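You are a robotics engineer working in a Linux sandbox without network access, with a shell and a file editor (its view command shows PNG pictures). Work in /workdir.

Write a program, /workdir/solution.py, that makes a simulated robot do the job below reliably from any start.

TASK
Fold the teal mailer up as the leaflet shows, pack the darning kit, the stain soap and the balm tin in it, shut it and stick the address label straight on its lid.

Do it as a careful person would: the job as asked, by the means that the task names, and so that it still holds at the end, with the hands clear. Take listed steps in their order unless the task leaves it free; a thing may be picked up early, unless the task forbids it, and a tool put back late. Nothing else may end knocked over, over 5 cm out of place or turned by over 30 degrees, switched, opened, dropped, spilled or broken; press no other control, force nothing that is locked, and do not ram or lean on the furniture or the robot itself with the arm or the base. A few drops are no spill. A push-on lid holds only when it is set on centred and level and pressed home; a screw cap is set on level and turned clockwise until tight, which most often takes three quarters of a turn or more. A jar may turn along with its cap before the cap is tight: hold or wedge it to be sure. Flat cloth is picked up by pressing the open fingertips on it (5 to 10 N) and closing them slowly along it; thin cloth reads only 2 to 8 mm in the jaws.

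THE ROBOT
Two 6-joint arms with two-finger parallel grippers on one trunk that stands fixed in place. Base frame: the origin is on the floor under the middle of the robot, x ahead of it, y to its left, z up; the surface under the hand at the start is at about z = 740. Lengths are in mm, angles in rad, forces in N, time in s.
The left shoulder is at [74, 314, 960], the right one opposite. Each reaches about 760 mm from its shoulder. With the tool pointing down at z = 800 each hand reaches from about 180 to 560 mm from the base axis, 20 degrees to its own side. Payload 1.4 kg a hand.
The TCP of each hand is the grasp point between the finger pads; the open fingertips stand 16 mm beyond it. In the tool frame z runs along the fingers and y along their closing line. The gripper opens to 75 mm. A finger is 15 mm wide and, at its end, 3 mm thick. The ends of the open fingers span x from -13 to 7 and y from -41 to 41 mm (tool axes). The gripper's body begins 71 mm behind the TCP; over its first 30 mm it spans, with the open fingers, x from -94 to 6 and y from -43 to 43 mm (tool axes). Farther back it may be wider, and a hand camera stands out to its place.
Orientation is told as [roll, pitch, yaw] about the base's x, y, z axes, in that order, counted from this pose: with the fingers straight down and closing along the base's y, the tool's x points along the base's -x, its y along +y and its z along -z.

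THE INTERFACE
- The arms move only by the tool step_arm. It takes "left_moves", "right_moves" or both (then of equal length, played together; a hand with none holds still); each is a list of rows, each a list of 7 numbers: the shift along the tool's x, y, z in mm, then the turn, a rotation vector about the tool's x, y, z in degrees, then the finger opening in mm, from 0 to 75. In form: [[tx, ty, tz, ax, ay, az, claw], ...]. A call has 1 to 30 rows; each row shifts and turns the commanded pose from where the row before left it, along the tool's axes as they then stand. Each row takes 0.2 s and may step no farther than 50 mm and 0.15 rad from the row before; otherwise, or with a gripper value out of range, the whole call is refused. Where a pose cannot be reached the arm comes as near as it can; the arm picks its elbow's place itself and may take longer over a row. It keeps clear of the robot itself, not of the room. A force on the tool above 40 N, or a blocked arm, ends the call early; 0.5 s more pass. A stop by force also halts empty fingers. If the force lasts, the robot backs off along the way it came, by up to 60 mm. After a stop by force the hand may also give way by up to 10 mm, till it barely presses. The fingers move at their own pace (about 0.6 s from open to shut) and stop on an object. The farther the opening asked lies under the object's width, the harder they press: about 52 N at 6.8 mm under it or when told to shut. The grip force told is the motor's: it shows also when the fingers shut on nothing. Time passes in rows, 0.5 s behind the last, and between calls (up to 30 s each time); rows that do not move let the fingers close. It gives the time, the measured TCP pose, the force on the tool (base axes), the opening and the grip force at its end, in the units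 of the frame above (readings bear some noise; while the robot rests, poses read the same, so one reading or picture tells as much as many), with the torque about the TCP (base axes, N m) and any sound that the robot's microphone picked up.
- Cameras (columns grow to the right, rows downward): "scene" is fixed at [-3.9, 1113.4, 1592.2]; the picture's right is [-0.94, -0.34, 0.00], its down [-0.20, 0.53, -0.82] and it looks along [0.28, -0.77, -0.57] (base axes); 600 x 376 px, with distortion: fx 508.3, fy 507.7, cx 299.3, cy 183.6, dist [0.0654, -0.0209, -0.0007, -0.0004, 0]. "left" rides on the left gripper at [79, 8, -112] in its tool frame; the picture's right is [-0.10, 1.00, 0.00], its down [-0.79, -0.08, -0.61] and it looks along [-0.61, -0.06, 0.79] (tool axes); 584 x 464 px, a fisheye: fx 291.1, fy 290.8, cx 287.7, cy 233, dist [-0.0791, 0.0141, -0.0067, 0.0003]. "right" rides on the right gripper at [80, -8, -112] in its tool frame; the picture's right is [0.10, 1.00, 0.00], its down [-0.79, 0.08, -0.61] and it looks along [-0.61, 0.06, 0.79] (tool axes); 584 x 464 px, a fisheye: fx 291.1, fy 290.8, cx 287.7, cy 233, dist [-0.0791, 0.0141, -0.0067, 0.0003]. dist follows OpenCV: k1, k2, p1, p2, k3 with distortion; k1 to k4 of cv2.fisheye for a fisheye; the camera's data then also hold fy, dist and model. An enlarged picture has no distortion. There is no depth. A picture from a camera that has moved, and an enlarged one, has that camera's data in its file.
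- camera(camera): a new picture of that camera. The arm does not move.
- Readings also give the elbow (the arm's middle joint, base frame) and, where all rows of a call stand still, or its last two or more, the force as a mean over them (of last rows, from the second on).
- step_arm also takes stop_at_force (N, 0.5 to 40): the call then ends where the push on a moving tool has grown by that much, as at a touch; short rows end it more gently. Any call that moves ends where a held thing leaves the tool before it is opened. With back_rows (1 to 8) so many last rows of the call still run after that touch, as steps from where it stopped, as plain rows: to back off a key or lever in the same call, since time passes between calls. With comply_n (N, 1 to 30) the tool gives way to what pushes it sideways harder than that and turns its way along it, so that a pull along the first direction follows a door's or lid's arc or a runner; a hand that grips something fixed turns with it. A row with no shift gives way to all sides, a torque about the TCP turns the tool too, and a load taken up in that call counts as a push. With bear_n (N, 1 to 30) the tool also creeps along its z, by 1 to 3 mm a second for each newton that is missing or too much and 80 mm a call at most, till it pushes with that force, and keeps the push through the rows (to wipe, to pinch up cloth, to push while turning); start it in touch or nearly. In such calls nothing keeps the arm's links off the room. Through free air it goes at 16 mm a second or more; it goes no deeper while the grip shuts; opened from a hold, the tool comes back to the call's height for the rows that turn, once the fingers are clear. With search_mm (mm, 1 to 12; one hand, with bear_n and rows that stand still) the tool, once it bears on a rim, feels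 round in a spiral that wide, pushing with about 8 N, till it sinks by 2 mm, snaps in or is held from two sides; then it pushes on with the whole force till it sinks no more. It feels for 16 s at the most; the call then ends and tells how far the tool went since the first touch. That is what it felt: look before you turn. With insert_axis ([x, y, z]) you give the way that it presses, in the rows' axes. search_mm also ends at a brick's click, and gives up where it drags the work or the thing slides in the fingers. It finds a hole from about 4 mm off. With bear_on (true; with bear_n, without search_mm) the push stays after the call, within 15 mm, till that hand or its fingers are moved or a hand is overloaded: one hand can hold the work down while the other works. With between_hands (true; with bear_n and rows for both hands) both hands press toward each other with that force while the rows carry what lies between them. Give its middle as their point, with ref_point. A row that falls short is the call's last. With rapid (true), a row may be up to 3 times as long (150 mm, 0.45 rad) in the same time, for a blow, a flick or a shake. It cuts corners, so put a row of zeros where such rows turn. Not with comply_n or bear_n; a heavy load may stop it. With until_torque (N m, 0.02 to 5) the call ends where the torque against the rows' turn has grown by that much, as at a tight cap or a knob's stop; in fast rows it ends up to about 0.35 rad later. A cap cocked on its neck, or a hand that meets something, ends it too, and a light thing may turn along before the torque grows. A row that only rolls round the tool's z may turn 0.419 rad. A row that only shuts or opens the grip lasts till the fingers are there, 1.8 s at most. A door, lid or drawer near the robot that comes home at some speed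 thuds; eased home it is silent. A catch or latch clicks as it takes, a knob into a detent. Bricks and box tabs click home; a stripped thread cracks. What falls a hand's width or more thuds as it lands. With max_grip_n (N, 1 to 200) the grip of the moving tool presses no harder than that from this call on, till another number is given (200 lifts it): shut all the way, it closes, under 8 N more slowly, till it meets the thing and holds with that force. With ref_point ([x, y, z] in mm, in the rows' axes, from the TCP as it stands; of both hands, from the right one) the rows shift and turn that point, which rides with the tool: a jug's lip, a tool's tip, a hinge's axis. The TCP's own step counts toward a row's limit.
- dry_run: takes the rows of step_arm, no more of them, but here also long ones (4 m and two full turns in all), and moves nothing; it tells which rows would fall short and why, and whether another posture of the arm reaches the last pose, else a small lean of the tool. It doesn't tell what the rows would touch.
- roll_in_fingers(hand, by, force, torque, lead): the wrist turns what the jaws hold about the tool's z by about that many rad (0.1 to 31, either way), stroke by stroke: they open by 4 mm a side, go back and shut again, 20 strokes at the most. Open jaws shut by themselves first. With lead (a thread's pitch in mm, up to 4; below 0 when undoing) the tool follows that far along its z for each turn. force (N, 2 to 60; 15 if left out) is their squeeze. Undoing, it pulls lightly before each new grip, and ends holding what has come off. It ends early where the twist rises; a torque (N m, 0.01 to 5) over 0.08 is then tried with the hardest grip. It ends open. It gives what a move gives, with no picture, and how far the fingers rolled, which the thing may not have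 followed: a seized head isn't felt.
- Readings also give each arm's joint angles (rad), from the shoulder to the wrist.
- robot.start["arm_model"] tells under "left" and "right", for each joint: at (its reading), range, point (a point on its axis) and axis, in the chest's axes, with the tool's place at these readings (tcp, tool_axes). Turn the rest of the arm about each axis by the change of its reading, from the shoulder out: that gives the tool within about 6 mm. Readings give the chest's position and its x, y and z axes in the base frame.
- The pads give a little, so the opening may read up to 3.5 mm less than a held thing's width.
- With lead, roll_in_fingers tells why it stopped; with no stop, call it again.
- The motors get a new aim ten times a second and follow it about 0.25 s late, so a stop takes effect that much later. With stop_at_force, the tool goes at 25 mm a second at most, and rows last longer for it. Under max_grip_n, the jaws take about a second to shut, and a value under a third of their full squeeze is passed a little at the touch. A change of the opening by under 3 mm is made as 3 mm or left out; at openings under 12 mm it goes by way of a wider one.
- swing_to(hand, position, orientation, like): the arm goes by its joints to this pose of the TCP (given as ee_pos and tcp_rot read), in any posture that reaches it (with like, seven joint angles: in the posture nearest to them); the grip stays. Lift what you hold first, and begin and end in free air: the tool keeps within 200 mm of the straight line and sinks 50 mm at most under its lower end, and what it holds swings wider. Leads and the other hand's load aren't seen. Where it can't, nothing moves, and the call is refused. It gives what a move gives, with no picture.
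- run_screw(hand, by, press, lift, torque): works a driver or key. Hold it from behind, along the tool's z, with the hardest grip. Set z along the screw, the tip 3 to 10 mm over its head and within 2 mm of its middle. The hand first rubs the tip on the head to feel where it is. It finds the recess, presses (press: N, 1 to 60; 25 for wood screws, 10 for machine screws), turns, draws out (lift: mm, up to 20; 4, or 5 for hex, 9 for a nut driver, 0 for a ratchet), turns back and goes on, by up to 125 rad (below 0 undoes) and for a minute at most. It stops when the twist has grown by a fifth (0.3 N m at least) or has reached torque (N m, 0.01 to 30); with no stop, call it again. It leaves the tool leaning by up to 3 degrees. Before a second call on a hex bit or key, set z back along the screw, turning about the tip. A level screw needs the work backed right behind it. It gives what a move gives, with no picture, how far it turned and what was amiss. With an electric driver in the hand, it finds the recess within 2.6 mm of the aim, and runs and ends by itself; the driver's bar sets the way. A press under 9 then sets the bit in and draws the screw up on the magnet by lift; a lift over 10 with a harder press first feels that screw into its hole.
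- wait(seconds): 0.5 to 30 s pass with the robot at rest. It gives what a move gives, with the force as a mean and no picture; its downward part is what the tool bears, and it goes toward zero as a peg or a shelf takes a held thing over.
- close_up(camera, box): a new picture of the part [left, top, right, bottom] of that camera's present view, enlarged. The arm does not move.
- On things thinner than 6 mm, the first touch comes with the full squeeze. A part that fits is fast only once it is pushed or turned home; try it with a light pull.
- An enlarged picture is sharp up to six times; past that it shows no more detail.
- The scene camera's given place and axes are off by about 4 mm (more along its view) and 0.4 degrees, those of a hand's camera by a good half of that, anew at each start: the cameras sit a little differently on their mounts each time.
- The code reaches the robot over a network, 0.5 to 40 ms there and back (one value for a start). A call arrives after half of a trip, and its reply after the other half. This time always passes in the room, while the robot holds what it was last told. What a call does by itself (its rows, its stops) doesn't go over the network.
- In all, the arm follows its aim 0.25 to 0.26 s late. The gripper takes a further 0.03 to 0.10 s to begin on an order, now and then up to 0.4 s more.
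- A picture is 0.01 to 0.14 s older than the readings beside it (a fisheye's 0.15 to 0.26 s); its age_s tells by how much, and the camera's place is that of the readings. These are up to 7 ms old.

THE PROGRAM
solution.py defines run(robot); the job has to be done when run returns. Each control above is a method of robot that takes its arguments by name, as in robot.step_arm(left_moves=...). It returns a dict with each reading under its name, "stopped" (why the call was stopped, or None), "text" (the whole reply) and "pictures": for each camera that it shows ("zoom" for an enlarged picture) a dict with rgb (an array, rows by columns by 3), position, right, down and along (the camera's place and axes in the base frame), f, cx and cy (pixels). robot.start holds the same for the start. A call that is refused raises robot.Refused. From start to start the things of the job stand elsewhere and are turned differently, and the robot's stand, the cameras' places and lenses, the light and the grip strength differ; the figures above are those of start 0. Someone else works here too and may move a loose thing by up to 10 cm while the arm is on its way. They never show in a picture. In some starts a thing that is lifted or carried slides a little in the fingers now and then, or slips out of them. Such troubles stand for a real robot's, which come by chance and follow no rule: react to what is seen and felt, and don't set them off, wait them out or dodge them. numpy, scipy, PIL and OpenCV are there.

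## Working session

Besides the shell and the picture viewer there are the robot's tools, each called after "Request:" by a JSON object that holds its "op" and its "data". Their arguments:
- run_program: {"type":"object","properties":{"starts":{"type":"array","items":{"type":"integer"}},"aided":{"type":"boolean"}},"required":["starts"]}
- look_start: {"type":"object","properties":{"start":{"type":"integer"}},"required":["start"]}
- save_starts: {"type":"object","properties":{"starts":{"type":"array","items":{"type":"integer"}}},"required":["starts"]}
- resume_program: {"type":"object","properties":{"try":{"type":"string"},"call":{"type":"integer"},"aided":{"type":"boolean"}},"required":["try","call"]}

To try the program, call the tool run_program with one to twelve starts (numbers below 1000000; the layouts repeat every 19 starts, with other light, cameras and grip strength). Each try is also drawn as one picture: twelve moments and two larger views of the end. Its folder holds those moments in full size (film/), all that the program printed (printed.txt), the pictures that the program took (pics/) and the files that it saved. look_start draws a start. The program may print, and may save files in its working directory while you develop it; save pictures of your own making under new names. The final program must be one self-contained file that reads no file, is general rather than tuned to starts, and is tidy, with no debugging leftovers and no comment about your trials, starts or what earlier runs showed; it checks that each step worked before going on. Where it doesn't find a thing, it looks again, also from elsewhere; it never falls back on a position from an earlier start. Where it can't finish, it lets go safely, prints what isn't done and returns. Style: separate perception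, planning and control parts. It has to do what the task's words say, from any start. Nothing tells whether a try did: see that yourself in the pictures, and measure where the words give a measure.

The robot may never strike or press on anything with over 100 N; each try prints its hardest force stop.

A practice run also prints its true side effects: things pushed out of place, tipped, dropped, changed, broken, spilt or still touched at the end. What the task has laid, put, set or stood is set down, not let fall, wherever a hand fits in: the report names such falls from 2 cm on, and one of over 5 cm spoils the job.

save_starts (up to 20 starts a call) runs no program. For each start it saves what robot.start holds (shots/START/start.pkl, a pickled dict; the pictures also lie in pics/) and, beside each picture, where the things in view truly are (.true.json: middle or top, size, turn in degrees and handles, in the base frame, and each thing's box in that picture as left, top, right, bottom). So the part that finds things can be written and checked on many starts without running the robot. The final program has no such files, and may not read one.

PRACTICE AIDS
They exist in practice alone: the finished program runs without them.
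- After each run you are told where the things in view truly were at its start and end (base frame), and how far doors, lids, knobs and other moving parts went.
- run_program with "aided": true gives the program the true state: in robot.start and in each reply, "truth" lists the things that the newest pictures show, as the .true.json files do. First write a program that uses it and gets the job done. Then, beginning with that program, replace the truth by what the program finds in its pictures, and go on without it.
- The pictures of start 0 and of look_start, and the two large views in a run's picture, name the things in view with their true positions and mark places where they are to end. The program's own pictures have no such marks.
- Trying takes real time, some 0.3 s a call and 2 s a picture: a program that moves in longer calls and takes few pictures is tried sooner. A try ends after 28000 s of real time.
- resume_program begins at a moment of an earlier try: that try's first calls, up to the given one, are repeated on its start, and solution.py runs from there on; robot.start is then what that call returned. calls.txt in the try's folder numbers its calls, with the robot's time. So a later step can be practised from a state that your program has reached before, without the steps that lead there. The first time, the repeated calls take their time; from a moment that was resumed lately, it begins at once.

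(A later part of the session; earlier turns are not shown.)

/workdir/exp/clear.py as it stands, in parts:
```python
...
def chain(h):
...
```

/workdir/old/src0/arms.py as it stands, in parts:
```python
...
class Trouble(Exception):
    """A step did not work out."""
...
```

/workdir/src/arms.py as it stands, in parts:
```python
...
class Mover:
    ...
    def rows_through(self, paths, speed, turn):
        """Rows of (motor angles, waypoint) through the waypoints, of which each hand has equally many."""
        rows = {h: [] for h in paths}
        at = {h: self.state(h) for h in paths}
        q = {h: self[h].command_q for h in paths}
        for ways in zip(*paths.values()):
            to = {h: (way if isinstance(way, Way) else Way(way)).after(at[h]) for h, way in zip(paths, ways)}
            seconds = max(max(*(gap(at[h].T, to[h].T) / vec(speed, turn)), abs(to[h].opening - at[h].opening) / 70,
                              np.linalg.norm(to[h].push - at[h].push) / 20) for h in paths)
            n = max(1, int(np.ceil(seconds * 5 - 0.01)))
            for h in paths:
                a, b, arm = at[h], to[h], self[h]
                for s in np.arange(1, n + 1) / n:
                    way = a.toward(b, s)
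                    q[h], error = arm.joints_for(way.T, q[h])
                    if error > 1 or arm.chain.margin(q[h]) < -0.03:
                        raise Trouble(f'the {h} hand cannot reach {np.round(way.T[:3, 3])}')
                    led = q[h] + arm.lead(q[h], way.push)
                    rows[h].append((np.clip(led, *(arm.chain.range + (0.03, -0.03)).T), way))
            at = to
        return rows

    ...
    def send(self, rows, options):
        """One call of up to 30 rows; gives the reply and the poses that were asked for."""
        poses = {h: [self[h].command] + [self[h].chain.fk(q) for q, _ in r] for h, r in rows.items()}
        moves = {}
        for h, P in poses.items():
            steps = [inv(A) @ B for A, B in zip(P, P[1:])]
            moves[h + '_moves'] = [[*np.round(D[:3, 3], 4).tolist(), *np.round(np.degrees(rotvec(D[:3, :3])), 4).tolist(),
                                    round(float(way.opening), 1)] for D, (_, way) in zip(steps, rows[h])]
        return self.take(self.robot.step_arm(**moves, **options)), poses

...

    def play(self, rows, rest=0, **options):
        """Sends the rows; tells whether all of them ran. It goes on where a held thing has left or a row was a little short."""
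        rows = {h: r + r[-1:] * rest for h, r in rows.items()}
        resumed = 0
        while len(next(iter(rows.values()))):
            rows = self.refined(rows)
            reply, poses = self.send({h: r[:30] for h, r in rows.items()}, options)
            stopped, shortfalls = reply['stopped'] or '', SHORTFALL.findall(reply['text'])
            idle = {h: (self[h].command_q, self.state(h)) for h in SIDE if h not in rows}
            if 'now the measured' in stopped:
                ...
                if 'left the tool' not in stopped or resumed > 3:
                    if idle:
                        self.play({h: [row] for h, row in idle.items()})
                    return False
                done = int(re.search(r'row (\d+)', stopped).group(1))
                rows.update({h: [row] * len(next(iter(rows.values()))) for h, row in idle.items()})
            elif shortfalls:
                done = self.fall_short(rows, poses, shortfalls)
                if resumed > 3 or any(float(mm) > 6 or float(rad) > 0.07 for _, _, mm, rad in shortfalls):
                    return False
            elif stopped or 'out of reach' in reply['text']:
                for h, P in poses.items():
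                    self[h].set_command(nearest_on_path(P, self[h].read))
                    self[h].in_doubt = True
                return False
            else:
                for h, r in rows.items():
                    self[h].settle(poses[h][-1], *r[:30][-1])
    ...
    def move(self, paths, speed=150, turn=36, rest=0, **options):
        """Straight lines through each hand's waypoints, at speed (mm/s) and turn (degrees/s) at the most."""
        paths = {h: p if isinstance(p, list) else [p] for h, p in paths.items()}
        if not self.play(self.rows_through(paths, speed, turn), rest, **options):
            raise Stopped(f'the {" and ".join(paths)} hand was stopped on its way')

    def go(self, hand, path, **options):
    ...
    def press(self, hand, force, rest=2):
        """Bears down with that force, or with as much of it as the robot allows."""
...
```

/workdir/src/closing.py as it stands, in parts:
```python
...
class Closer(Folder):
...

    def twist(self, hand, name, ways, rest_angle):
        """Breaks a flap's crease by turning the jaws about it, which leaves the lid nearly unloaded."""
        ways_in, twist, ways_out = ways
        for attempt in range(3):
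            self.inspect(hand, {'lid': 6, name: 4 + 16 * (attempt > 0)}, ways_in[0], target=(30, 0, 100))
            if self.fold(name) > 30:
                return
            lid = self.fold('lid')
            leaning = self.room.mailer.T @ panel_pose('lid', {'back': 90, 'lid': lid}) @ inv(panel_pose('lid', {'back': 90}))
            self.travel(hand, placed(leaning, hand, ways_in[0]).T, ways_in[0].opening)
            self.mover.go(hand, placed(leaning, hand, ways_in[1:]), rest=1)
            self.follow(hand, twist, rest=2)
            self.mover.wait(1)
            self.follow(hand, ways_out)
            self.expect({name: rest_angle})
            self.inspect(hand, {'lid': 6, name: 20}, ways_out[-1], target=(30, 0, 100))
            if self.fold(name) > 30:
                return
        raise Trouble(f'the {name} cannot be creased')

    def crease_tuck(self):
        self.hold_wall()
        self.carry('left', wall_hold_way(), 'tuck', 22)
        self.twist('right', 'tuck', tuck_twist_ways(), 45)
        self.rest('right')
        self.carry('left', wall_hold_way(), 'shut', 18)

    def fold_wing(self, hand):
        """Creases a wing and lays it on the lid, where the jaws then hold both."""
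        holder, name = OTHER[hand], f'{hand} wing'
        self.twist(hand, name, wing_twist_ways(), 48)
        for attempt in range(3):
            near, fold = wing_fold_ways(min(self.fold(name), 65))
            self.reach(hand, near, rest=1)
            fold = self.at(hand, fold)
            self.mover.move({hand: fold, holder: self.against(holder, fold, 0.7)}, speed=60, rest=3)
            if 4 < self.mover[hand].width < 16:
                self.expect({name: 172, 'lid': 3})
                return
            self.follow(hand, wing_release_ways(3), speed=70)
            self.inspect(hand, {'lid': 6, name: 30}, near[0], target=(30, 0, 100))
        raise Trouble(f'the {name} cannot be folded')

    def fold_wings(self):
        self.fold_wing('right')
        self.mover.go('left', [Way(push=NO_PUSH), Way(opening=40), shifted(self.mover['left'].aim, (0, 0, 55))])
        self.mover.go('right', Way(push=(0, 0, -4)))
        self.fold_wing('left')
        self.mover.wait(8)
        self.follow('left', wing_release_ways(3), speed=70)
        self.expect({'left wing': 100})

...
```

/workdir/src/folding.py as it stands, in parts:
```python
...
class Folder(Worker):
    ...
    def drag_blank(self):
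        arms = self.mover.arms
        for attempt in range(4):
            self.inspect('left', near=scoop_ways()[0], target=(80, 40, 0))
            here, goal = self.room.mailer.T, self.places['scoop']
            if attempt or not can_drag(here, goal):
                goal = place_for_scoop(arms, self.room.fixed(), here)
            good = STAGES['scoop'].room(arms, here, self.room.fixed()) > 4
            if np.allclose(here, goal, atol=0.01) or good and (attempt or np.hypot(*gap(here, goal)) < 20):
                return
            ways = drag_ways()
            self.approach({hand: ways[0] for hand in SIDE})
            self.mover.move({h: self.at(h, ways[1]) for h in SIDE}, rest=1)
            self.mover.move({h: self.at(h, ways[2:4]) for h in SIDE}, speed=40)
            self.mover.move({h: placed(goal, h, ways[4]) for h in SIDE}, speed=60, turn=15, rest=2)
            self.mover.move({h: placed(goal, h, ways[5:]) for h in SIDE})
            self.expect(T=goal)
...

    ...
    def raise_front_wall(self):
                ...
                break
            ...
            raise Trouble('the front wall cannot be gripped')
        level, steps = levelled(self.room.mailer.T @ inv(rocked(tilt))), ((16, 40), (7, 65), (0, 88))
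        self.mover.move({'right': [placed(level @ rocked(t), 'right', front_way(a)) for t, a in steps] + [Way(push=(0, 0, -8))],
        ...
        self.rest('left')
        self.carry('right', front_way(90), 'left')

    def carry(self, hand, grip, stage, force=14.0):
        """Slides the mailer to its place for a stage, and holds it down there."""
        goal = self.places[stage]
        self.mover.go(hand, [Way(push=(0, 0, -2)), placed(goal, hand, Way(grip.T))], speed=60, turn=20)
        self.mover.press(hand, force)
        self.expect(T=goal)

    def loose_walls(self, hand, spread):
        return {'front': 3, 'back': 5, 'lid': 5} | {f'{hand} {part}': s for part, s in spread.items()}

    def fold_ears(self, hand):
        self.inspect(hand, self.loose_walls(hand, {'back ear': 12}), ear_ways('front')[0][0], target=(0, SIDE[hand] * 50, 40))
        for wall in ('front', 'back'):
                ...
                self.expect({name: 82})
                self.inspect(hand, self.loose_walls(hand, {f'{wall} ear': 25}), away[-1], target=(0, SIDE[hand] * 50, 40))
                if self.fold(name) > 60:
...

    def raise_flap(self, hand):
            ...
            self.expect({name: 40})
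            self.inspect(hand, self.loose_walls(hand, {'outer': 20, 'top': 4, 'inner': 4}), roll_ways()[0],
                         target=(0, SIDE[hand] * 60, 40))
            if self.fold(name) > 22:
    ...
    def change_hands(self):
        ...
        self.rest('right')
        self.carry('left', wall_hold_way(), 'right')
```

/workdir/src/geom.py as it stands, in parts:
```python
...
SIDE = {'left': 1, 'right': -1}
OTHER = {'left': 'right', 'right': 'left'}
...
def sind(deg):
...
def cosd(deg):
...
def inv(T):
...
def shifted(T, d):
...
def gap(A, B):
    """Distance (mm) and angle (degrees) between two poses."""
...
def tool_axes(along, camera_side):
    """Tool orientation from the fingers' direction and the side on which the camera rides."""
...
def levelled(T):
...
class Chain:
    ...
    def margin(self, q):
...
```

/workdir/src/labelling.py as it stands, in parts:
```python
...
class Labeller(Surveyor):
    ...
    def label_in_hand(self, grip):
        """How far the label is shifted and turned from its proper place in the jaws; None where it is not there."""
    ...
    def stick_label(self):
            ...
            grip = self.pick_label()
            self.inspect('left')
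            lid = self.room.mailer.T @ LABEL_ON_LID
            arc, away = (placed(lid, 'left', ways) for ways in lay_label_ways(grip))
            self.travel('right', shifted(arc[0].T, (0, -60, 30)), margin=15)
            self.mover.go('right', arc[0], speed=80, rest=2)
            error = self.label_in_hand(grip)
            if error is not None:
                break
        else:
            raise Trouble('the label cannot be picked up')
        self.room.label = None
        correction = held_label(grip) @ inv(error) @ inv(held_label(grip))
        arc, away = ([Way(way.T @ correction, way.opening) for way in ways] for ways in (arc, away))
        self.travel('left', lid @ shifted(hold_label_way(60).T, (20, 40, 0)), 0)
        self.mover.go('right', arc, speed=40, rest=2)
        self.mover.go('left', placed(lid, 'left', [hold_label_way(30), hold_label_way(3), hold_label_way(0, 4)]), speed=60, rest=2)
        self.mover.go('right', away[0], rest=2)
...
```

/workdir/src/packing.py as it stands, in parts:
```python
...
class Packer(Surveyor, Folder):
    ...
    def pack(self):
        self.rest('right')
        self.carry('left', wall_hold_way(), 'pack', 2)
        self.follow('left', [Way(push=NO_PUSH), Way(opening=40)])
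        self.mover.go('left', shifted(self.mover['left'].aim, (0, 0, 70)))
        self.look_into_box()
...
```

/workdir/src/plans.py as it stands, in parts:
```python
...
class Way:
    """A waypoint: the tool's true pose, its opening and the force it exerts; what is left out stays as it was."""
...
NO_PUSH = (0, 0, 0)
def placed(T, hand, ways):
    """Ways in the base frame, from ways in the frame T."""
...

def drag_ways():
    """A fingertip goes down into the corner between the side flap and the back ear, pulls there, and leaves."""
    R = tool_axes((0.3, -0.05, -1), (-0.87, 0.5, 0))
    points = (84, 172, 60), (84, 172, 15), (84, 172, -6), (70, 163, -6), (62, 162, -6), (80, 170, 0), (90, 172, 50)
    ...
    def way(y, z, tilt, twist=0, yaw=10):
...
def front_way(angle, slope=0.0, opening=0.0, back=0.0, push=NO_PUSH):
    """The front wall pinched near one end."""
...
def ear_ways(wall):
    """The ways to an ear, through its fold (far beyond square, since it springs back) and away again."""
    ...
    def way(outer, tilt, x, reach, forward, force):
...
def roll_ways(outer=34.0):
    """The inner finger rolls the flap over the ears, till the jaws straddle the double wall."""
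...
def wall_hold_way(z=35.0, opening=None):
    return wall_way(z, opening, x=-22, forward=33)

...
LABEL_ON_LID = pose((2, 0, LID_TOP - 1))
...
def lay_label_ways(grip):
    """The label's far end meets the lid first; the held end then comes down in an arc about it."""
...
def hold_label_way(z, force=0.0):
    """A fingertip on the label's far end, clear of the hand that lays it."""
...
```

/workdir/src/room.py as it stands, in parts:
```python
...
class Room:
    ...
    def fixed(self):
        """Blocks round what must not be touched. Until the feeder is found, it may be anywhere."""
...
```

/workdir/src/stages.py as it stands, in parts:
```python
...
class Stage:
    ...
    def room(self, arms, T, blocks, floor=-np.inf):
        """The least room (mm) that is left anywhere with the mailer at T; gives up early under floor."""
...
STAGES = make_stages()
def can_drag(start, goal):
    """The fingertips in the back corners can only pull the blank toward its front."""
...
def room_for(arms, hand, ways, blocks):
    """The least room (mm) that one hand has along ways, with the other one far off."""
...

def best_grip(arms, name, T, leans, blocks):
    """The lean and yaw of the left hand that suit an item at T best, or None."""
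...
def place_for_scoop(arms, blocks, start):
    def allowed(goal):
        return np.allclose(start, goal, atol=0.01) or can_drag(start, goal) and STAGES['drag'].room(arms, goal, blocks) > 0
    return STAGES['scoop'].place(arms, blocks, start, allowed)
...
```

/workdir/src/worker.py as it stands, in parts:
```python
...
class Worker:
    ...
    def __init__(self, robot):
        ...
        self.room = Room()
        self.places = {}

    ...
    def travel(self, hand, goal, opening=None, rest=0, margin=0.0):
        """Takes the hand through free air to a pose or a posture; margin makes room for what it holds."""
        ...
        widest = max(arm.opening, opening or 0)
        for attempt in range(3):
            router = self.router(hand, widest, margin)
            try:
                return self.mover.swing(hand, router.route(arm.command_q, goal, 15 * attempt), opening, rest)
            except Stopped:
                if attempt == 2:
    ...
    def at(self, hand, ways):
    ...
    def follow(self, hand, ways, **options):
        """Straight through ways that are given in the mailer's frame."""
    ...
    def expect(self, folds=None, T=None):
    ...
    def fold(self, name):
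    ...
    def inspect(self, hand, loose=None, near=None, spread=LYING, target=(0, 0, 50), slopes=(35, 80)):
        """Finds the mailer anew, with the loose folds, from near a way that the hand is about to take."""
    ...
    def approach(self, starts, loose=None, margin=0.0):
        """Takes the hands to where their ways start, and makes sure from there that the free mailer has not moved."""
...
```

```bash
cd /workdir && python3 - <<'E'
import re
def sub(p,*pairs):
    s=open(p).read()
    for a,b in pairs:
        assert s.count(a)==1,(p,a,s.count(a)); s=s.replace(a,b)
    open(p,'w').write(s)
open('/workdir/ed.py','w').write('''def sub(p,*pairs):
    p='/workdir/src/'+p; s=open(p).read()
    for a,b in pairs:
        assert s.count(a)==1,(p,a,s.count(a)); s=s.replace(a,b)
    open(p,'w').write(s)
''')
from ed import sub
sub('plans.py',("x=-22, forward=33","x=-22, forward=27"),
('''def drag_ways():
    """A fingertip goes down into the corner between the side flap and the back ear, pulls there, and leaves."""
    R = tool_axes((0.3, -0.05, -1), (-0.87, 0.5, 0))''','''def drag_ways(turn=30.0):
    """A fingertip goes down into the corner between the side flap and the back ear, pulls there, and leaves."""
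    R = tool_axes((0.3, -0.05, -1), (-cosd(turn), sind(turn), 0))'''))
sub('stages.py',('''def best_grip(''','''def best_drag(arms, hand, start, goal, blocks):
    """The room that a hand has to drag the blank, and its ways for that."""
    options = [(min(room_for(arms, hand, placed(start, hand, ways[:4]) + placed(goal, hand, ways[4:]), blocks), 10), ways)
               for ways in map(drag_ways, (30, 55, 80))]
    return max(options, key=lambda option: option[0])


def best_grip('''),
("""        return np.allclose(start, goal, atol=0.01) or can_drag(start, goal) and STAGES['drag'].room(arms, goal, blocks) > 0""",
"""        return (np.allclose(start, goal, atol=0.01)
                or can_drag(start, goal) and all(best_drag(arms, hand, start, goal, blocks)[0] > 0 for hand in SIDE))"""))
sub('folding.py',("""            ways = drag_ways()
            self.approach({hand: ways[0] for hand in SIDE})
            self.mover.move({h: self.at(h, ways[1]) for h in SIDE}, rest=1)
            self.mover.move({h: self.at(h, ways[2:4]) for h in SIDE}, speed=40)
            self.mover.move({h: placed(goal, h, ways[4]) for h in SIDE}, speed=60, turn=15, rest=2)
            self.mover.move({h: placed(goal, h, ways[5:]) for h in SIDE})""",
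"""            ways = {h: best_drag(arms, h, here, goal, self.room.fixed())[1] for h in SIDE}
            self.approach({h: ways[h][0] for h in SIDE})
            self.mover.move({h: self.at(h, ways[h][1]) for h in SIDE}, rest=1)
            self.mover.move({h: self.at(h, ways[h][2:4]) for h in SIDE}, speed=40)
            self.mover.move({h: placed(goal, h, ways[h][4]) for h in SIDE}, speed=60, turn=15, rest=2)
            self.mover.move({h: placed(goal, h, ways[h][5:]) for h in SIDE})"""),
("((16, 40), (7, 65), (0, 88))","((16, 40), (7, 65), (0, 90))"),
("self.carry('right', front_way(90), 'left')","self.carry('right', 'left')"),
('''    def carry(self, hand, grip, stage, force=14.0):
        """Slides the mailer to its place for a stage, and holds it down there."""
        goal = self.places[stage]
        self.mover.go(hand, [Way(push=(0, 0, -2)), placed(goal, hand, Way(grip.T))], speed=60, turn=20)
        self.mover.press(hand, force)
        self.expect(T=goal)
''','''    def has_slid(self, hand):
        return gap(self.mover[hand].pose, self.mover[hand].aim)[0] > 18

    def carry(self, hand, stage, force=14.0):
        """Slides the mailer to its place for a stage, and holds it down there."""
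        goal, arm, self.stage = self.places[stage], self.mover[hand], stage
        held = arm.pose if self.has_slid(hand) else arm.aim
        self.mover.go(hand, [Way(held, push=(0, 0, -2)), goal @ inv(levelled(self.room.mailer.T)) @ held], speed=60, turn=20)
        self.mover.press(hand, force)
        self.expect(T=goal)

    def inspect_held(self, hand, loose, near, target):
        """Looks at the mailer that the other hand holds, which brings it back to its place where its grip has slid."""
        holder = OTHER[hand]
        self.inspect(hand, loose, near, target=target)
        if self.has_slid(holder):
            self.rest(hand)
            self.carry(holder, self.stage, -self.mover[holder].push[2])
            self.inspect(hand, loose, near, target=target)
'''),
("""    def loose_walls(self, hand, spread):
        return {'front': 3, 'back': 5, 'lid': 5} | {f'{hand} {part}': s for part, s in spread.items()}
""","""    def inspect_side(self, hand, parts, near):
        loose = {'front': 3, 'back': 5, 'lid': 5} | {f'{hand} {part}': spread for part, spread in parts.items()}
        self.inspect_held(hand, loose, near, (0, SIDE[hand] * 55, 40))
"""),
("self.inspect(hand, self.loose_walls(hand, {'back ear': 12}), ear_ways('front')[0][0], target=(0, SIDE[hand] * 50, 40))","self.inspect_side(hand, {'back ear': 12}, ear_ways('front')[0][0])"),
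("self.inspect(hand, self.loose_walls(hand, {f'{wall} ear': 25}), away[-1], target=(0, SIDE[hand] * 50, 40))","self.inspect_side(hand, {f'{wall} ear': 25}, away[-1])"),
("""self.inspect(hand, self.loose_walls(hand, {'outer': 20, 'top': 4, 'inner': 4}), roll_ways()[0],
                         target=(0, SIDE[hand] * 60, 40))""","self.inspect_side(hand, {'outer': 20, 'top': 4, 'inner': 4}, roll_ways()[0])"),
("self.carry('left', wall_hold_way(), 'right')","self.carry('left', 'right')"))
sub('packing.py',("self.carry('left', wall_hold_way(), 'pack', 2)","self.carry('left', 'pack', 2)"),
("self.mover.go('left', shifted(self.mover['left'].aim, (0, 0, 70)))","self.follow('left', wall_hold_way(105))"))
sub('closing.py',("self.carry('left', wall_hold_way(), 'tuck', 22)","self.carry('left', 'tuck', 22)"),
("self.carry('left', wall_hold_way(), 'shut', 18)","self.carry('left', 'shut', 18)"),
("""        for attempt in range(3):
            self.inspect(hand, {'lid': 6, name: 4 + 16 * (attempt > 0)}, ways_in[0], target=(30, 0, 100))
            if self.fold(name) > 30:
                return
            lid = self.fold('lid')""","""        self.inspect_lid(hand, {name: 4}, ways_in[0])
        for attempt in range(3):
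            lid = self.fold('lid')"""),
("self.inspect(hand, {'lid': 6, name: 20}, ways_out[-1], target=(30, 0, 100))","self.inspect_lid(hand, {name: 20}, ways_out[-1])"),
("self.inspect(hand, {'lid': 6, name: 30}, near[0], target=(30, 0, 100))","self.inspect_lid(hand, {name: 30}, near[0])"),
('''    def twist(''','''    def inspect_lid(self, hand, loose, near):
        if hand == 'right':
            self.inspect_held(hand, {'lid': 6} | loose, near, (30, 0, 100))
        else:
            self.inspect(hand, {'lid': 6} | loose, near, target=(30, 0, 100))

    def twist('''),
("""        self.mover.go('left', [Way(push=NO_PUSH), Way(opening=40), shifted(self.mover['left'].aim, (0, 0, 55))])""",
"""        self.follow('left', [Way(push=NO_PUSH), Way(opening=40), wall_hold_way(90)])"""))
sub('worker.py',("self.places = {}","self.places, self.stage = {}, None"))
sub('arms.py',("round(float(way.opening), 1)]","round(float(np.clip(way.opening, 0, 75)), 1)]"),
("if error > 1 or arm.chain.margin(q[h]) < -0.03:","if error > 10 or arm.chain.margin(q[h]) < -0.12:"),
('''    def play(self, rows, rest=0, **options):
        """Sends the rows; tells whether all of them ran. It goes on where a held thing has left or a row was a little short."""''',
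'''    def play(self, rows, rest=0, slack=6.0, **options):
        """Sends the rows; tells whether all of them ran. It goes on where a held thing has left or a row fell short by slack."""'''),
("""                if resumed > 3 or any(float(mm) > 6 or float(rad) > 0.07 for _, _, mm, rad in shortfalls):
                    return False""","""                if resumed > 15 or any(max(float(mm), 90 * float(rad)) > slack for _, _, mm, rad in shortfalls):
                    return False
                if done >= len(next(iter(rows.values()))) - rest:
                    rows = {h: [(self[h].command_q, r[-1][1])] * max(rest, 1) for h, r in rows.items()}
                    done = 0"""),
("self.play(self.rows_through(paths, speed, turn), rest, **options)","self.play(self.rows_through(paths, speed, turn), rest, 35, **options)"))
sub('labelling.py',("""            self.inspect('left')
            lid = self.room.mailer.T @ LABEL_ON_LID
            arc, away = (placed(lid, 'left', ways) for ways in lay_label_ways(grip))
            self.travel('right', shifted(arc[0].T, (0, -60, 30)), margin=15)
            self.mover.go('right', arc[0], speed=80, rest=2)
            error = self.label_in_hand(grip)
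            if error is not None:
                break
        else:
            raise Trouble('the label cannot be picked up')
        self.room.label = None
""","""            self.travel('right', self.room.mailer.T @ LABEL_ON_LID @ shifted(lay_label_ways(grip)[0][0].T, (0, -20, 20)),
                        rest=2, margin=15)
            error = self.label_in_hand(grip)
            if error is not None:
                break
        else:
            raise Trouble('the label cannot be picked up')
        self.room.label = None
        self.inspect('left')
        lid = self.room.mailer.T @ LABEL_ON_LID
        arc, away = (placed(lid, 'left', ways) for ways in lay_label_ways(grip))
"""),
("""        self.travel('left', lid @ shifted(hold_label_way(60).T, (20, 40, 0)), 0)
        self.mover.go('right', arc, speed=40, rest=2)""","""        self.travel('left', lid @ shifted(hold_label_way(60).T, (20, 40, 0)), 0)
        self.mover.go('right', arc[0], speed=80)
        self.mover.go('right', arc[1:], speed=40, rest=2)"""))
E
sed -n '/^def label_way/,/^def held_label/p' src/plans.py; python3 tplace.py 0 3 4 5 7 16 17 18
```

```text
def label_way(grip, inside, z, opening=None):
    """The fingertips so far inside the label's near end, in the label's frame; grip is (pitch, turn, camera's side)."""
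    pitch, turn, side = grip
    R = rot(EY, pitch) @ rot(EZ, turn) @ tool_axes(EX, side * EY)
    return Way(tip_at((inside - LABEL[0] / 2, 0, z), R), opening)


def pick_label_ways(grip):
    """The ways to the label, those on which the shutting jaws bend its end up, and those that peel it off."""
    bent = 30 - LABEL_BITE
    return ([label_way(grip, -30, 45, 30), label_way(grip, -15, 0, 30), label_way(grip, 15, 0, 30)],
            [label_way(grip, 30 - bent * cosd(grip[0]), bent * sind(grip[0]) - 2, 6), Way(opening=0)],
            [label_way(grip, inside, z) for inside, z in ((24, 25), (32, 48), (25, 90))])


def lay_label_ways(grip):
    """The label's far end meets the lid first; the held end then comes down in an arc about it."""
    grip, free = (LAY_PITCH, *grip[1:]), LABEL[0] - LABEL_BITE
    arc = [label_way(grip, LABEL[0] - np.sqrt(free ** 2 - min(z, 53) ** 2) + 2, z) for z in (90, 60, 48, 36, 22, 9)]
    return arc, [label_way(grip, LABEL_BITE, 9, 10), label_way(grip, -12, 8), label_way(grip, -14, 45)]


def held_label(grip):
   drag                scoop               upright             back                front               left                right               pack                tuck                shut                
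 0 302,  48,  3: 49    301,   5,  5: 19    415,   5, 14: 36    425,   5,-20: 22    400,  10, 33: 15    400,  10, -6: 33    408,  62, 11: 14    400, 100,-10: 14    428,  88,-10: 17    402,   0,  0: 16     4s
 3 234, -29,-12:-37    234, -29,-12:-18*   415,   5, 14: 36    425,   5,-20: 22    400,  10, 33: 15    400,  10, -6: 21    415,  67,  3: 14    400, 100,-10: 14    428,  88,-10: 17    402,   0,  0: 16     3s
 4 416,  38, 23: 23    332,  10, 13: 25    412,  31, 17: 14    385,  10,-20: 20    394,  20, 35: 14    396,  15, -6: 31    402, 127,  8: 15    400, 100,-10: 14    428,  88,-10: 17    402,   0,  0: 16     8s
 5 240, -27, -4: -3    240, -27, -4:-17*   415,   5, 14: 27    425,   5,-20: 22    400,  10, 33: 15    400,  10, -6: 32    412,  79,  8: 14    400, 100,-10: 14    428,  88,-10: 17    402,   0,  0: 16     3s
 7 406,  30, 20:-12    332,  10, 13: 15    400,   7,  8: 15    425,   5,-20: 22    361,  21, 22: 16    400,  10, -6: 33    405, 161,  5: 15    400, 100,-10: 14    428,  88,-10: 18    402,   0,  0: 16     4s
16 356, 133,-19: 41    283,  25,  2: 15    403,  10, 12: 14    425,   5,-20: 22    368,   1, 21: 14    400,  10, -6: 33    403, 175,  7: 14    400, 100,-10: 14    428,  88,-10: 17    402,   0,  0: 16     5s
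17 261,  33, 25:-40    261,  33, 25: -2*   406,  40, 15: 14    415,  51,-14: 20    390,  42, 29: 14    390,  36, -5: 19    401, 148,  0: 15    400, 100,-10: 14    428,  88,-10: 17    402,   0,  0: 16     8s
18 269,   0,-15:-12    269,   0,-15:  8*   415,   5, 14: 36    425,   5,-20: 22    400,  10, 33: 15    400,  10, -6: 33    408,  62, 11: 14    400, 100,-10: 14    428,  88,-10: 17    402,   0,  0: 16     3s
```

```bash
cd /workdir && echo "shut_lid fold_wings" > verbose.txt && python3 build.py dev && python3 -c "
import ast;ast.parse(open('solution.py').read())" && python3 -m pyflakes solution.py 2>/dev/null | head
```

```text
2647 lines
```

Request:
{"op": "run_program", "data": {"starts": [3,4,5,17,7], "aided": true}}

```text
start 3: the program ran to its end; ended at 197 s after 122 calls; force stops 0; side effects: care parcel right back ear is still touched; care parcel left back ear is still touched; picture: runs/106_start3/film.png
truly, at the start (base frame, mm): teal mailer middle [234.0, -29.0, 741.0], turned -102.0 degrees; darning kit middle [418.0, 192.0, 748.0], turned -132.0 degrees; teal mailer inside top [238.0, -30.0, 743.0], turned -102.0 degrees; stain soap middle [255.0, 275.0, 748.0], turned -137.0 degrees; balm tin middle [379.0, 354.0, 748.0], turned 83.0 degrees; address label middle [465.0, -410.0, 815.0], turned -82.0 degrees; teal mailer back wall middle [331.0, -49.0, 741.0], turned to -0.0 degrees (shut 90.0, open 0.0); teal mailer left inner wall middle [278.0, 178.0, 741.0], turned to 0.0 degrees (shut 90.0, open 0.0); teal mailer right outer wall middle [206.0, -163.0, 741.0], turned to 0.0 degrees (shut 90.0, open 0.0); teal mailer left wall top middle [270.0, 142.0, 741.0], turned to 0.0 degrees (shut 90.0, open 0.0);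 teal mailer right back ear middle [303.0, -175.0, 741.0], turned to 0.0 degrees (shut 90.0, open 0.0); teal mailer front wall middle [139.0, -9.0, 741.0], turned to 0.0 degrees (shut 90.0, open 0.0); teal mailer right wall top middle [198.0, -200.0, 741.0], turned to 0.0 degrees (shut 90.0, open 0.0); teal mailer left outer wall middle [263.0, 106.0, 741.0], turned to 0.0 degrees (shut 90.0, open 0.0); teal mailer lid middle [425.0, -69.0, 741.0], turned to -0.0 degrees (shut 90.0, open 0.0); teal mailer left back ear middle [356.0, 77.0, 741.0], turned to 0.0 degrees (shut 90.0, open 0.0)
truly, at the end (base frame, mm): teal mailer middle [239.0, 65.0, 742.0], turned -103.0 degrees; darning kit middle [473.0, 439.0, 748.0], turned -162.0 degrees; teal mailer inside top [243.0, 64.0, 743.0], turned -103.0 degrees; stain soap middle [376.0, 508.0, 748.0], turned -147.0 degrees; balm tin middle [380.0, 355.0, 748.0], turned 82.0 degrees; address label middle [465.0, -410.0, 815.0], turned -82.0 degrees; teal mailer left back ear middle [363.0, 168.0, 742.0], turned to 0.8 degrees (shut 90.0, open 0.0); teal mailer right back ear middle [303.0, -83.0, 742.0], turned to 0.6 degrees (shut 90.0, open 0.0); teal mailer right wall top middle [198.0, -105.0, 742.0], turned to 0.0 degrees (shut 90.0, open 0.0); teal mailer left wall top middle [279.0, 235.0, 742.0], turned to -0.0 degrees (shut 90.0, open 0.0); teal mailer right outer wall middle [207.0, -69.0, 742.0], turned to -0.0 degrees (shut 90.0, open 0.0); teal mailer left outer wall middle [271.0, 199.0, 742.0], turned to -0.0 degrees (shut 90.0, open 0.0); teal mailer right inner wall middle [190.0, -141.0, 742.0], turned to 0.0 degrees (shut 90.0, open 0.0); teal mailer left inner wall middle [288.0, 271.0, 742.0],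 turned to 0.0 degrees (shut 90.0, open 0.0); teal mailer left lid wing middle [456.0, 134.0, 742.0], turned to 0.0 degrees (shut 90.0, open 0.0); teal mailer right lid wing middle [402.0, -95.0, 742.0], turned to 0.0 degrees (shut 90.0, open 0.0)
truly, parts that move: teal mailer back wall turns from 90 (shut) to 0 (open) degrees: -0 at the start, -0 to -0 on the way, 0 at the end; teal mailer left inner wall turns from 90 (shut) to 0 (open) degrees: 0 at the start, 0 to 0 on the way, 0 at the end; teal mailer right outer wall turns from 90 (shut) to 0 (open) degrees: 0 at the start, 0 to 0 on the way, -0 at the end; teal mailer left wall top turns from 90 (shut) to 0 (open) degrees: 0 at the start, 0 to 0 on the way, -0 at the end; teal mailer right back ear turns from 90 (shut) to 0 (open) degrees: 0 at the start, 0 to 0.6 on the way, 0.6 at the end; teal mailer front wall turns from 90 (shut) to 0 (open) degrees: 0 at the start, 0 to 0 on the way, 0 at the end; teal mailer right wall top turns from 90 (shut) to 0 (open) degrees: 0 at the start, 0 to 0 on the way, 0 at the end; teal mailer left outer wall turns from 90 (shut) to 0 (open) degrees: 0 at the start, 0 to 0 on the way, -0 at the end

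start 4: the program ran to its end; ended at 860 s after 381 calls; force stops 0; side effects: none; picture: runs/106_start4/film.png
truly, at the start (base frame, mm): teal mailer middle [416.0, 38.0, 741.0], turned -67.0 degrees; darning kit middle [591.0, 381.0, 748.0], turned -79.0 degrees; teal mailer inside top [420.0, 40.0, 743.0], turned -67.0 degrees; stain soap middle [446.0, 438.0, 748.0], turned -119.0 degrees; balm tin middle [291.0, 355.0, 748.0], turned 161.0 degrees; address label middle [555.0, -268.0, 815.0], turned -75.0 degrees; teal mailer front wall middle [326.0, 0.0, 741.0], turned to 0.0 degrees (shut 90.0, open 0.0); teal mailer left front ear middle [277.0, 119.0, 741.0], turned to -0.0 degrees (shut 90.0, open 0.0); teal mailer right front ear middle [377.0, -118.0, 741.0], turned to -0.0 degrees (shut 90.0, open 0.0); teal mailer left inner wall middle [333.0, 233.0, 741.0], turned to 0.0 degrees (shut 90.0, open 0.0); teal mailer left wall top middle [348.0, 199.0, 741.0], turned to 0.0 degrees (shut 90.0, open 0.0); teal mailer left outer wall middle [362.0, 165.0, 741.0], turned to 0.0 degrees (shut 90.0, open 0.0); teal mailer right outer wall middle [469.0, -88.0, 741.0], turned to 0.0 degrees (shut 90.0, open 0.0); teal mailer left back ear middle [455.0, 195.0, 741.0], turned to 0.0 degrees (shut 90.0, open 0.0); teal mailer right wall top middle [484.0, -123.0, 741.0], turned to 0.0 degrees (shut 90.0, open 0.0); teal mailer back wall middle [506.0, 77.0, 741.0], turned to -0.0 degrees (shut 90.0, open 0.0)
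truly, at the end (base frame, mm): teal mailer middle [400.0, 23.0, 741.0], turned -95.0 degrees; darning kit middle [410.0, 73.0, 751.0], turned -9.0 degrees; teal mailer inside top [404.0, 23.0, 743.0], turned -95.0 degrees; balm tin middle [404.0, 24.0, 751.0], turned 26.0 degrees; address label middle [398.0, 30.0, 809.0], turned -91.0 degrees; teal mailer left wall top middle [409.0, 123.0, 810.0], turned to 89.8 degrees (shut 90.0, open 0.0); teal mailer left outer wall middle [409.0, 126.0, 776.0], turned to 89.6 degrees (shut 90.0, open 0.0); teal mailer left inner wall middle [408.0, 119.0, 776.0], turned to 89.6 degrees (shut 90.0, open 0.0); teal mailer left lid wing middle [408.0, 109.0, 782.0], turned to 102.5 degrees (shut 90.0, open 0.0); teal mailer left back ear middle [443.0, 120.0, 774.0], turned to 89.6 degrees (shut 90.0, open 0.0); teal mailer right wall top middle [392.0, -77.0, 809.0], turned to 92.1 degrees (shut 90.0, open 0.0); teal mailer right front ear middle [356.0, -74.0, 775.0], turned to 89.6 degrees (shut 90.0, open 0.0); teal mailer right outer wall middle [391.0, -80.0, 776.0], turned to 89.6 degrees (shut 90.0, open 0.0); teal mailer right inner wall middle [392.0, -73.0, 776.0], turned to 87.3 degrees (shut 90.0, open 0.0); label feeder middle [591.0, -258.0, 777.0], turned -75.0 degrees; teal mailer right lid wing middle [393.0, -63.0, 782.0], turned to 103.2 degrees (shut 90.0, open 0.0)
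truly, parts that move: teal mailer front wall turns from 90 (shut) to 0 (open) degrees: 0 at the start, 0 to 89.5 on the way, 89.4 at the end; teal mailer left front ear turns from 90 (shut) to 0 (open) degrees: -0 at the start, -0 to 154 on the way, 89.6 at the end; teal mailer right front ear turns from 90 (shut) to 0 (open) degrees: -0 at the start, -0 to 153.1 on the way, 89.6 at the end; teal mailer left inner wall turns from 90 (shut) to 0 (open) degrees: 0 at the start, 0 to 111.9 on the way, 89.6 at the end; teal mailer left wall top turns from 90 (shut) to 0 (open) degrees: 0 at the start, 0 to 91.8 on the way, 89.8 at the end; teal mailer left outer wall turns from 90 (shut) to 0 (open) degrees: 0 at the start, -0.1 to 90.3 on the way, 89.6 at the end; teal mailer right outer wall turns from 90 (shut) to 0 (open) degrees: 0 at the start, -2.8 to 90.4 on the way, 89.6 at the end; teal mailer left back ear turns from 90 (shut) to 0 (open) degrees: 0 at the start, -77.2 to 149.7 on the way, 89.6 at the end

start 5: the program ran to its end; ended at 212 s after 123 calls; force stops 0; side effects: none; picture: runs/106_start5/film.png
truly, at the start (base frame, mm): teal mailer middle [240.0, -27.0, 741.0], turned -94.0 degrees; darning kit middle [262.0, 427.0, 748.0], turned 163.0 degrees; teal mailer inside top [244.0, -27.0, 743.0], turned -94.0 degrees; stain soap middle [458.0, 244.0, 748.0], turned 19.0 degrees; balm tin middle [577.0, 145.0, 748.0], turned -99.0 degrees; address label middle [425.0, -346.0, 815.0], turned -104.0 degrees; teal mailer left inner wall middle [256.0, 184.0, 741.0], turned to 0.0 degrees (shut 90.0, open 0.0); teal mailer left back ear middle [346.0, 94.0, 741.0], turned to 0.0 degrees (shut 90.0, open 0.0); teal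 mailer left wall top middle [253.0, 148.0, 741.0], turned to 0.0 degrees (shut 90.0, open 0.0); teal mailer left outer wall middle [250.0, 110.0, 741.0], turned to 0.0 degrees (shut 90.0, open 0.0); teal mailer left lid wing middle [444.0, 75.0, 741.0], turned to 0.0 degrees (shut 90.0, open 0.0); teal mailer back wall middle [338.0, -34.0, 741.0], turned to -0.0 degrees (shut 90.0, open 0.0); teal mailer right outer wall middle [229.0, -164.0, 741.0], turned to 0.0 degrees (shut 90.0, open 0.0); teal mailer right back ear middle [326.0, -162.0, 741.0], turned to 0.0 degrees (shut 90.0, open 0.0); teal mailer front wall middle [142.0, -19.0, 741.0], turned to 0.0 degrees (shut 90.0, open 0.0); teal mailer right wall top middle [226.0, -201.0, 741.0], turned to 0.0 degrees (shut 90.0, open 0.0)
truly, at the end (base frame, mm): teal mailer middle [227.0, 16.0, 742.0], turned -97.0 degrees; darning kit middle [262.0, 427.0, 748.0], turned 163.0 degrees; teal mailer inside top [231.0, 16.0, 743.0], turned -97.0 degrees; stain soap middle [424.0, 536.0, 748.0], turned 33.0 degrees; balm tin middle [469.0, 436.0, 748.0], turned -74.0 degrees; address label middle [425.0, -346.0, 815.0], turned -104.0 degrees; teal mailer left back ear middle [340.0, 132.0, 742.0], turned to -0.0 degrees (shut 90.0, open 0.0); teal mailer right back ear middle [307.0, -124.0, 742.0], turned to 0.8 degrees (shut 90.0, open 0.0); teal mailer left wall top middle [249.0, 190.0, 742.0], turned to 0.0 degrees (shut 90.0, open 0.0); teal mailer left outer wall middle [245.0, 153.0, 742.0], turned to -0.0 degrees (shut 90.0, open 0.0); teal mailer right wall top middle [205.0, -157.0, 742.0], turned to 0.0 degrees (shut 90.0, open 0.0); teal mailer right inner wall middle [200.0, -193.0, 742.0], turned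 to 0.0 degrees (shut 90.0, open 0.0); teal mailer left inner wall middle [254.0, 226.0, 742.0], turned to 0.0 degrees (shut 90.0, open 0.0); teal mailer right outer wall middle [210.0, -120.0, 742.0], turned to 0.0 degrees (shut 90.0, open 0.0); teal mailer left lid wing middle [436.0, 108.0, 742.0], turned to 0.0 degrees (shut 90.0, open 0.0); teal mailer right lid wing middle [406.0, -125.0, 742.0], turned to 0.0 degrees (shut 90.0, open 0.0)
truly, parts that move: teal mailer left inner wall turns from 90 (shut) to 0 (open) degrees: 0 at the start, 0 to 0 on the way, 0 at the end; teal mailer left back ear turns from 90 (shut) to 0 (open) degrees: 0 at the start, 0 to 0 on the way, -0 at the end; teal mailer left wall top turns from 90 (shut) to 0 (open) degrees: 0 at the start, 0 to 0 on the way, 0 at the end; teal mailer left outer wall turns from 90 (shut) to 0 (open) degrees: 0 at the start, 0 to 0 on the way, -0 at the end; teal mailer left lid wing turns from 90 (shut) to 0 (open) degrees: 0 at the start, 0 to 0 on the way, 0 at the end; teal mailer back wall turns from 90 (shut) to 0 (open) degrees: -0 at the start, -0 to -0 on the way, 0 at the end; teal mailer right outer wall turns from 90 (shut) to 0 (open) degrees: 0 at the start, 0 to 0 on the way, 0 at the end; teal mailer right back ear turns from 90 (shut) to 0 (open) degrees: 0 at the start, 0 to 1.2 on the way, 0.8 at the end

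start 17: the program ran to its end; ended at 99 s after 67 calls; force stops 0; side effects: none; picture: runs/106_start17/film.png
truly, at the start (base frame, mm): teal mailer middle [261.0, 33.0, 741.0], turned -65.0 degrees; darning kit middle [353.0, 478.0, 748.0], turned -140.0 degrees; teal mailer inside top [265.0, 34.0, 743.0], turned -65.0 degrees; stain soap middle [351.0, 321.0, 748.0], turned 84.0 degrees; balm tin middle [426.0, 351.0, 748.0], turned -6.0 degrees; address label middle [428.0, -316.0, 815.0], turned -58.0 degrees; teal mailer left back ear middle [293.0, 190.0, 741.0], turned to 0.0 degrees (shut 90.0, open 0.0); teal mailer right outer wall middle [321.0, -91.0, 741.0], turned to 0.0 degrees (shut 90.0, open 0.0); teal mailer front wall middle [173.0, -9.0, 741.0], turned to 0.0 degrees (shut 90.0, open 0.0); teal mailer left lid wing middle [387.0, 223.0, 741.0], turned to 0.0 degrees (shut 90.0, open 0.0); teal mailer right front ear middle [230.0, -125.0, 741.0], turned to -0.0 degrees (shut 90.0, open 0.0); teal mailer right wall top middle [337.0, -125.0, 741.0], turned to 0.0 degrees (shut 90.0, open 0.0); teal mailer back wall middle [350.0, 75.0, 741.0], turned to -0.0 degrees (shut 90.0, open 0.0); teal mailer left inner wall middle [170.0, 224.0, 741.0], turned to 0.0 degrees (shut 90.0, open 0.0); teal mailer left wall top middle [186.0, 191.0, 741.0], turned to 0.0 degrees (shut 90.0, open 0.0); teal mailer right back ear middle [404.0, -42.0, 741.0], turned to 0.0 degrees (shut 90.0, open 0.0)
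truly, at the end (base frame, mm): teal mailer middle [261.0, 33.0, 741.0], turned -65.0 degrees; darning kit middle [353.0, 478.0, 748.0], turned -140.0 degrees; teal mailer inside top [265.0, 34.0, 743.0], turned -65.0 degrees; stain soap middle [351.0, 321.0, 748.0], turned 84.0 degrees; balm tin middle [426.0, 351.0, 748.0], turned -6.0 degrees; address label middle [428.0, -316.0, 815.0], turned -58.0 degrees; teal mailer right back ear middle [404.0, -42.0, 741.0], turned to 0.0 degrees (shut 90.0, open 0.0); teal mailer right outer wall middle [321.0, -91.0, 741.0], turned to 0.0 degrees (shut 90.0, open 0.0); teal mailer right lid wing middle [488.0, 11.0, 741.0], turned to 0.0 degrees (shut 90.0, open 0.0); teal mailer right wall top middle [337.0, -125.0, 741.0], turned to 0.0 degrees (shut 90.0, open 0.0); teal mailer back wall middle [350.0, 75.0, 741.0], turned to -0.0 degrees (shut 90.0, open 0.0); teal mailer right inner wall middle [353.0, -158.0, 741.0], turned to 0.0 degrees (shut 90.0, open 0.0); teal mailer lid middle [437.0, 116.0, 741.0], turned to -0.0 degrees (shut 90.0, open 0.0); teal mailer right front ear middle [230.0, -125.0, 741.0], turned to -0.0 degrees (shut 90.0, open 0.0); teal mailer front wall middle [173.0, -9.0, 741.0], turned to 0.0 degrees (shut 90.0, open 0.0); teal mailer tuck flap middle [521.0, 156.0, 741.0], turned to -0.0 degrees (shut 90.0, open 0.0)
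truly, parts that move: teal mailer left back ear turns from 90 (shut) to 0 (open) degrees: 0 at the start, 0 to 0 on the way, 0 at the end; teal mailer right outer wall turns from 90 (shut) to 0 (open) degrees: 0 at the start, 0 to 0 on the way, 0 at the end; teal mailer front wall turns from 90 (shut) to 0 (open) degrees: 0 at the start, 0 to 0 on the way, 0 at the end; teal mailer left lid wing turns from 90 (shut) to 0 (open) degrees: 0 at the start, 0 to 0 on the way, 0 at the end; teal mailer right front ear turns from 90 (shut) to 0 (open) degrees: -0 at the start, -0 to -0 on the way, -0 at the end; teal mailer right wall top turns from 90 (shut) to 0 (open) degrees: 0 at the start, 0 to 0 on the way, 0 at the end; teal mailer back wall turns from 90 (shut) to 0 (open) degrees: -0 at the start, -0 to -0 on the way, -0 at the end; teal mailer left inner wall turns from 90 (shut) to 0 (open) degrees: 0 at the start, 0 to 0 on the way, 0 at the end

start 7: the program ran to its end; ended at 453 s after 206 calls; force stops 0; side effects: care parcel front is still touched; picture: runs/106_start7/film.png
truly, at the start (base frame, mm): teal mailer middle [406.0, 30.0, 741.0], turned -70.0 degrees; darning kit middle [538.0, 412.0, 748.0], turned -142.0 degrees; teal mailer inside top [409.0, 32.0, 743.0], turned -70.0 degrees; stain soap middle [440.0, 423.0, 748.0], turned -103.0 degrees; balm tin middle [676.0, 329.0, 748.0], turned 122.0 degrees; address label middle [544.0, -217.0, 815.0], turned -110.0 degrees; teal mailer front wall middle [313.0, -2.0, 741.0], turned to 0.0 degrees (shut 90.0, open 0.0); teal mailer right front ear middle [357.0, -123.0, 741.0], turned to -0.0 degrees (shut 90.0, open 0.0); teal mailer left front ear middle [271.0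, 119.0, 741.0], turned to -0.0 degrees (shut 90.0, open 0.0); teal mailer left inner wall middle [335.0, 230.0, 741.0], turned to 0.0 degrees (shut 90.0, open 0.0); teal mailer left wall top middle [347.0, 195.0, 741.0], turned to 0.0 degrees (shut 90.0, open 0.0); teal mailer right outer wall middle [451.0, -99.0, 741.0], turned to 0.0 degrees (shut 90.0, open 0.0); teal mailer left outer wall middle [360.0, 160.0, 741.0], turned to 0.0 degrees (shut 90.0, open 0.0); teal mailer right wall top middle [464.0, -134.0, 741.0], turned to 0.0 degrees (shut 90.0, open 0.0); teal mailer left back ear middle [454.0, 184.0, 741.0], turned to 0.0 degrees (shut 90.0, open 0.0); teal mailer right inner wall middle [476.0, -169.0, 741.0], turned to 0.0 degrees (shut 90.0, open 0.0)
truly, at the end (base frame, mm): teal mailer middle [405.0, 1.0, 741.0], turned -98.0 degrees; darning kit middle [538.0, 412.0, 748.0], turned -142.0 degrees; teal mailer inside top [409.0, 1.0, 743.0], turned -98.0 degrees; stain soap middle [440.0, 423.0, 748.0], turned -103.0 degrees; balm tin middle [371.0, 592.0, 748.0], turned 162.0 degrees; address label middle [544.0, -217.0, 815.0], turned -110.0 degrees; teal mailer right front ear middle [323.0, -117.0, 774.0], turned to 1.0 degrees (shut 90.0, open 0.0); teal mailer front wall middle [339.0, 10.0, 775.0], turned to 86.8 degrees (shut 90.0, open 0.0); teal mailer left lid wing middle [484.0, 109.0, 873.0], turned to 10.0 degrees (shut 90.0, open 0.0); teal mailer left back ear middle [455.0, 100.0, 775.0], turned to 80.5 degrees (shut 90.0, open 0.0); teal mailer left inner wall middle [428.0, 171.0, 792.0], turned to 55.9 degrees (shut 90.0, open 0.0); teal mailer right outer wall middle [387.0, -135.0, 742.0], turned to 0.3 degrees (shut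 90.0, open 0.0); teal mailer left front ear middle [351.0, 138.0, 774.0], turned to -11.4 degrees (shut 90.0, open 0.0); teal mailer left outer wall middle [423.0, 137.0, 748.0], turned to 11.0 degrees (shut 90.0, open 0.0); teal mailer lid middle [472.0, -8.0, 872.0], turned to -0.9 degrees (shut 90.0, open 0.0); teal mailer left wall top middle [428.0, 173.0, 757.0], turned to 29.9 degrees (shut 90.0, open 0.0)
truly, parts that move: teal mailer front wall turns from 90 (shut) to 0 (open) degrees: 0 at the start, 0 to 89.4 on the way, 86.8 at the end; teal mailer right front ear turns from 90 (shut) to 0 (open) degrees: -0 at the start, -0 to 1.8 on the way, 1 at the end; teal mailer left front ear turns from 90 (shut) to 0 (open) degrees: -0 at the start, -43.8 to 153.1 on the way, -11.4 at the end; teal mailer left inner wall turns from 90 (shut) to 0 (open) degrees: 0 at the start, 0 to 113.5 on the way, 55.9 at the end; teal mailer left wall top turns from 90 (shut) to 0 (open) degrees: 0 at the start, 0 to 77.2 on the way, 29.9 at the end; teal mailer right outer wall turns from 90 (shut) to 0 (open) degrees: 0 at the start, 0 to 2.4 on the way, 0.3 at the end; teal mailer left outer wall turns from 90 (shut) to 0 (open) degrees: 0 at the start, -0.2 to 90.3 on the way, 11 at the end; teal mailer right wall top turns from 90 (shut) to 0 (open) degrees: 0 at the start, 0 to 0.9 on the way, 0.8 at the end
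```

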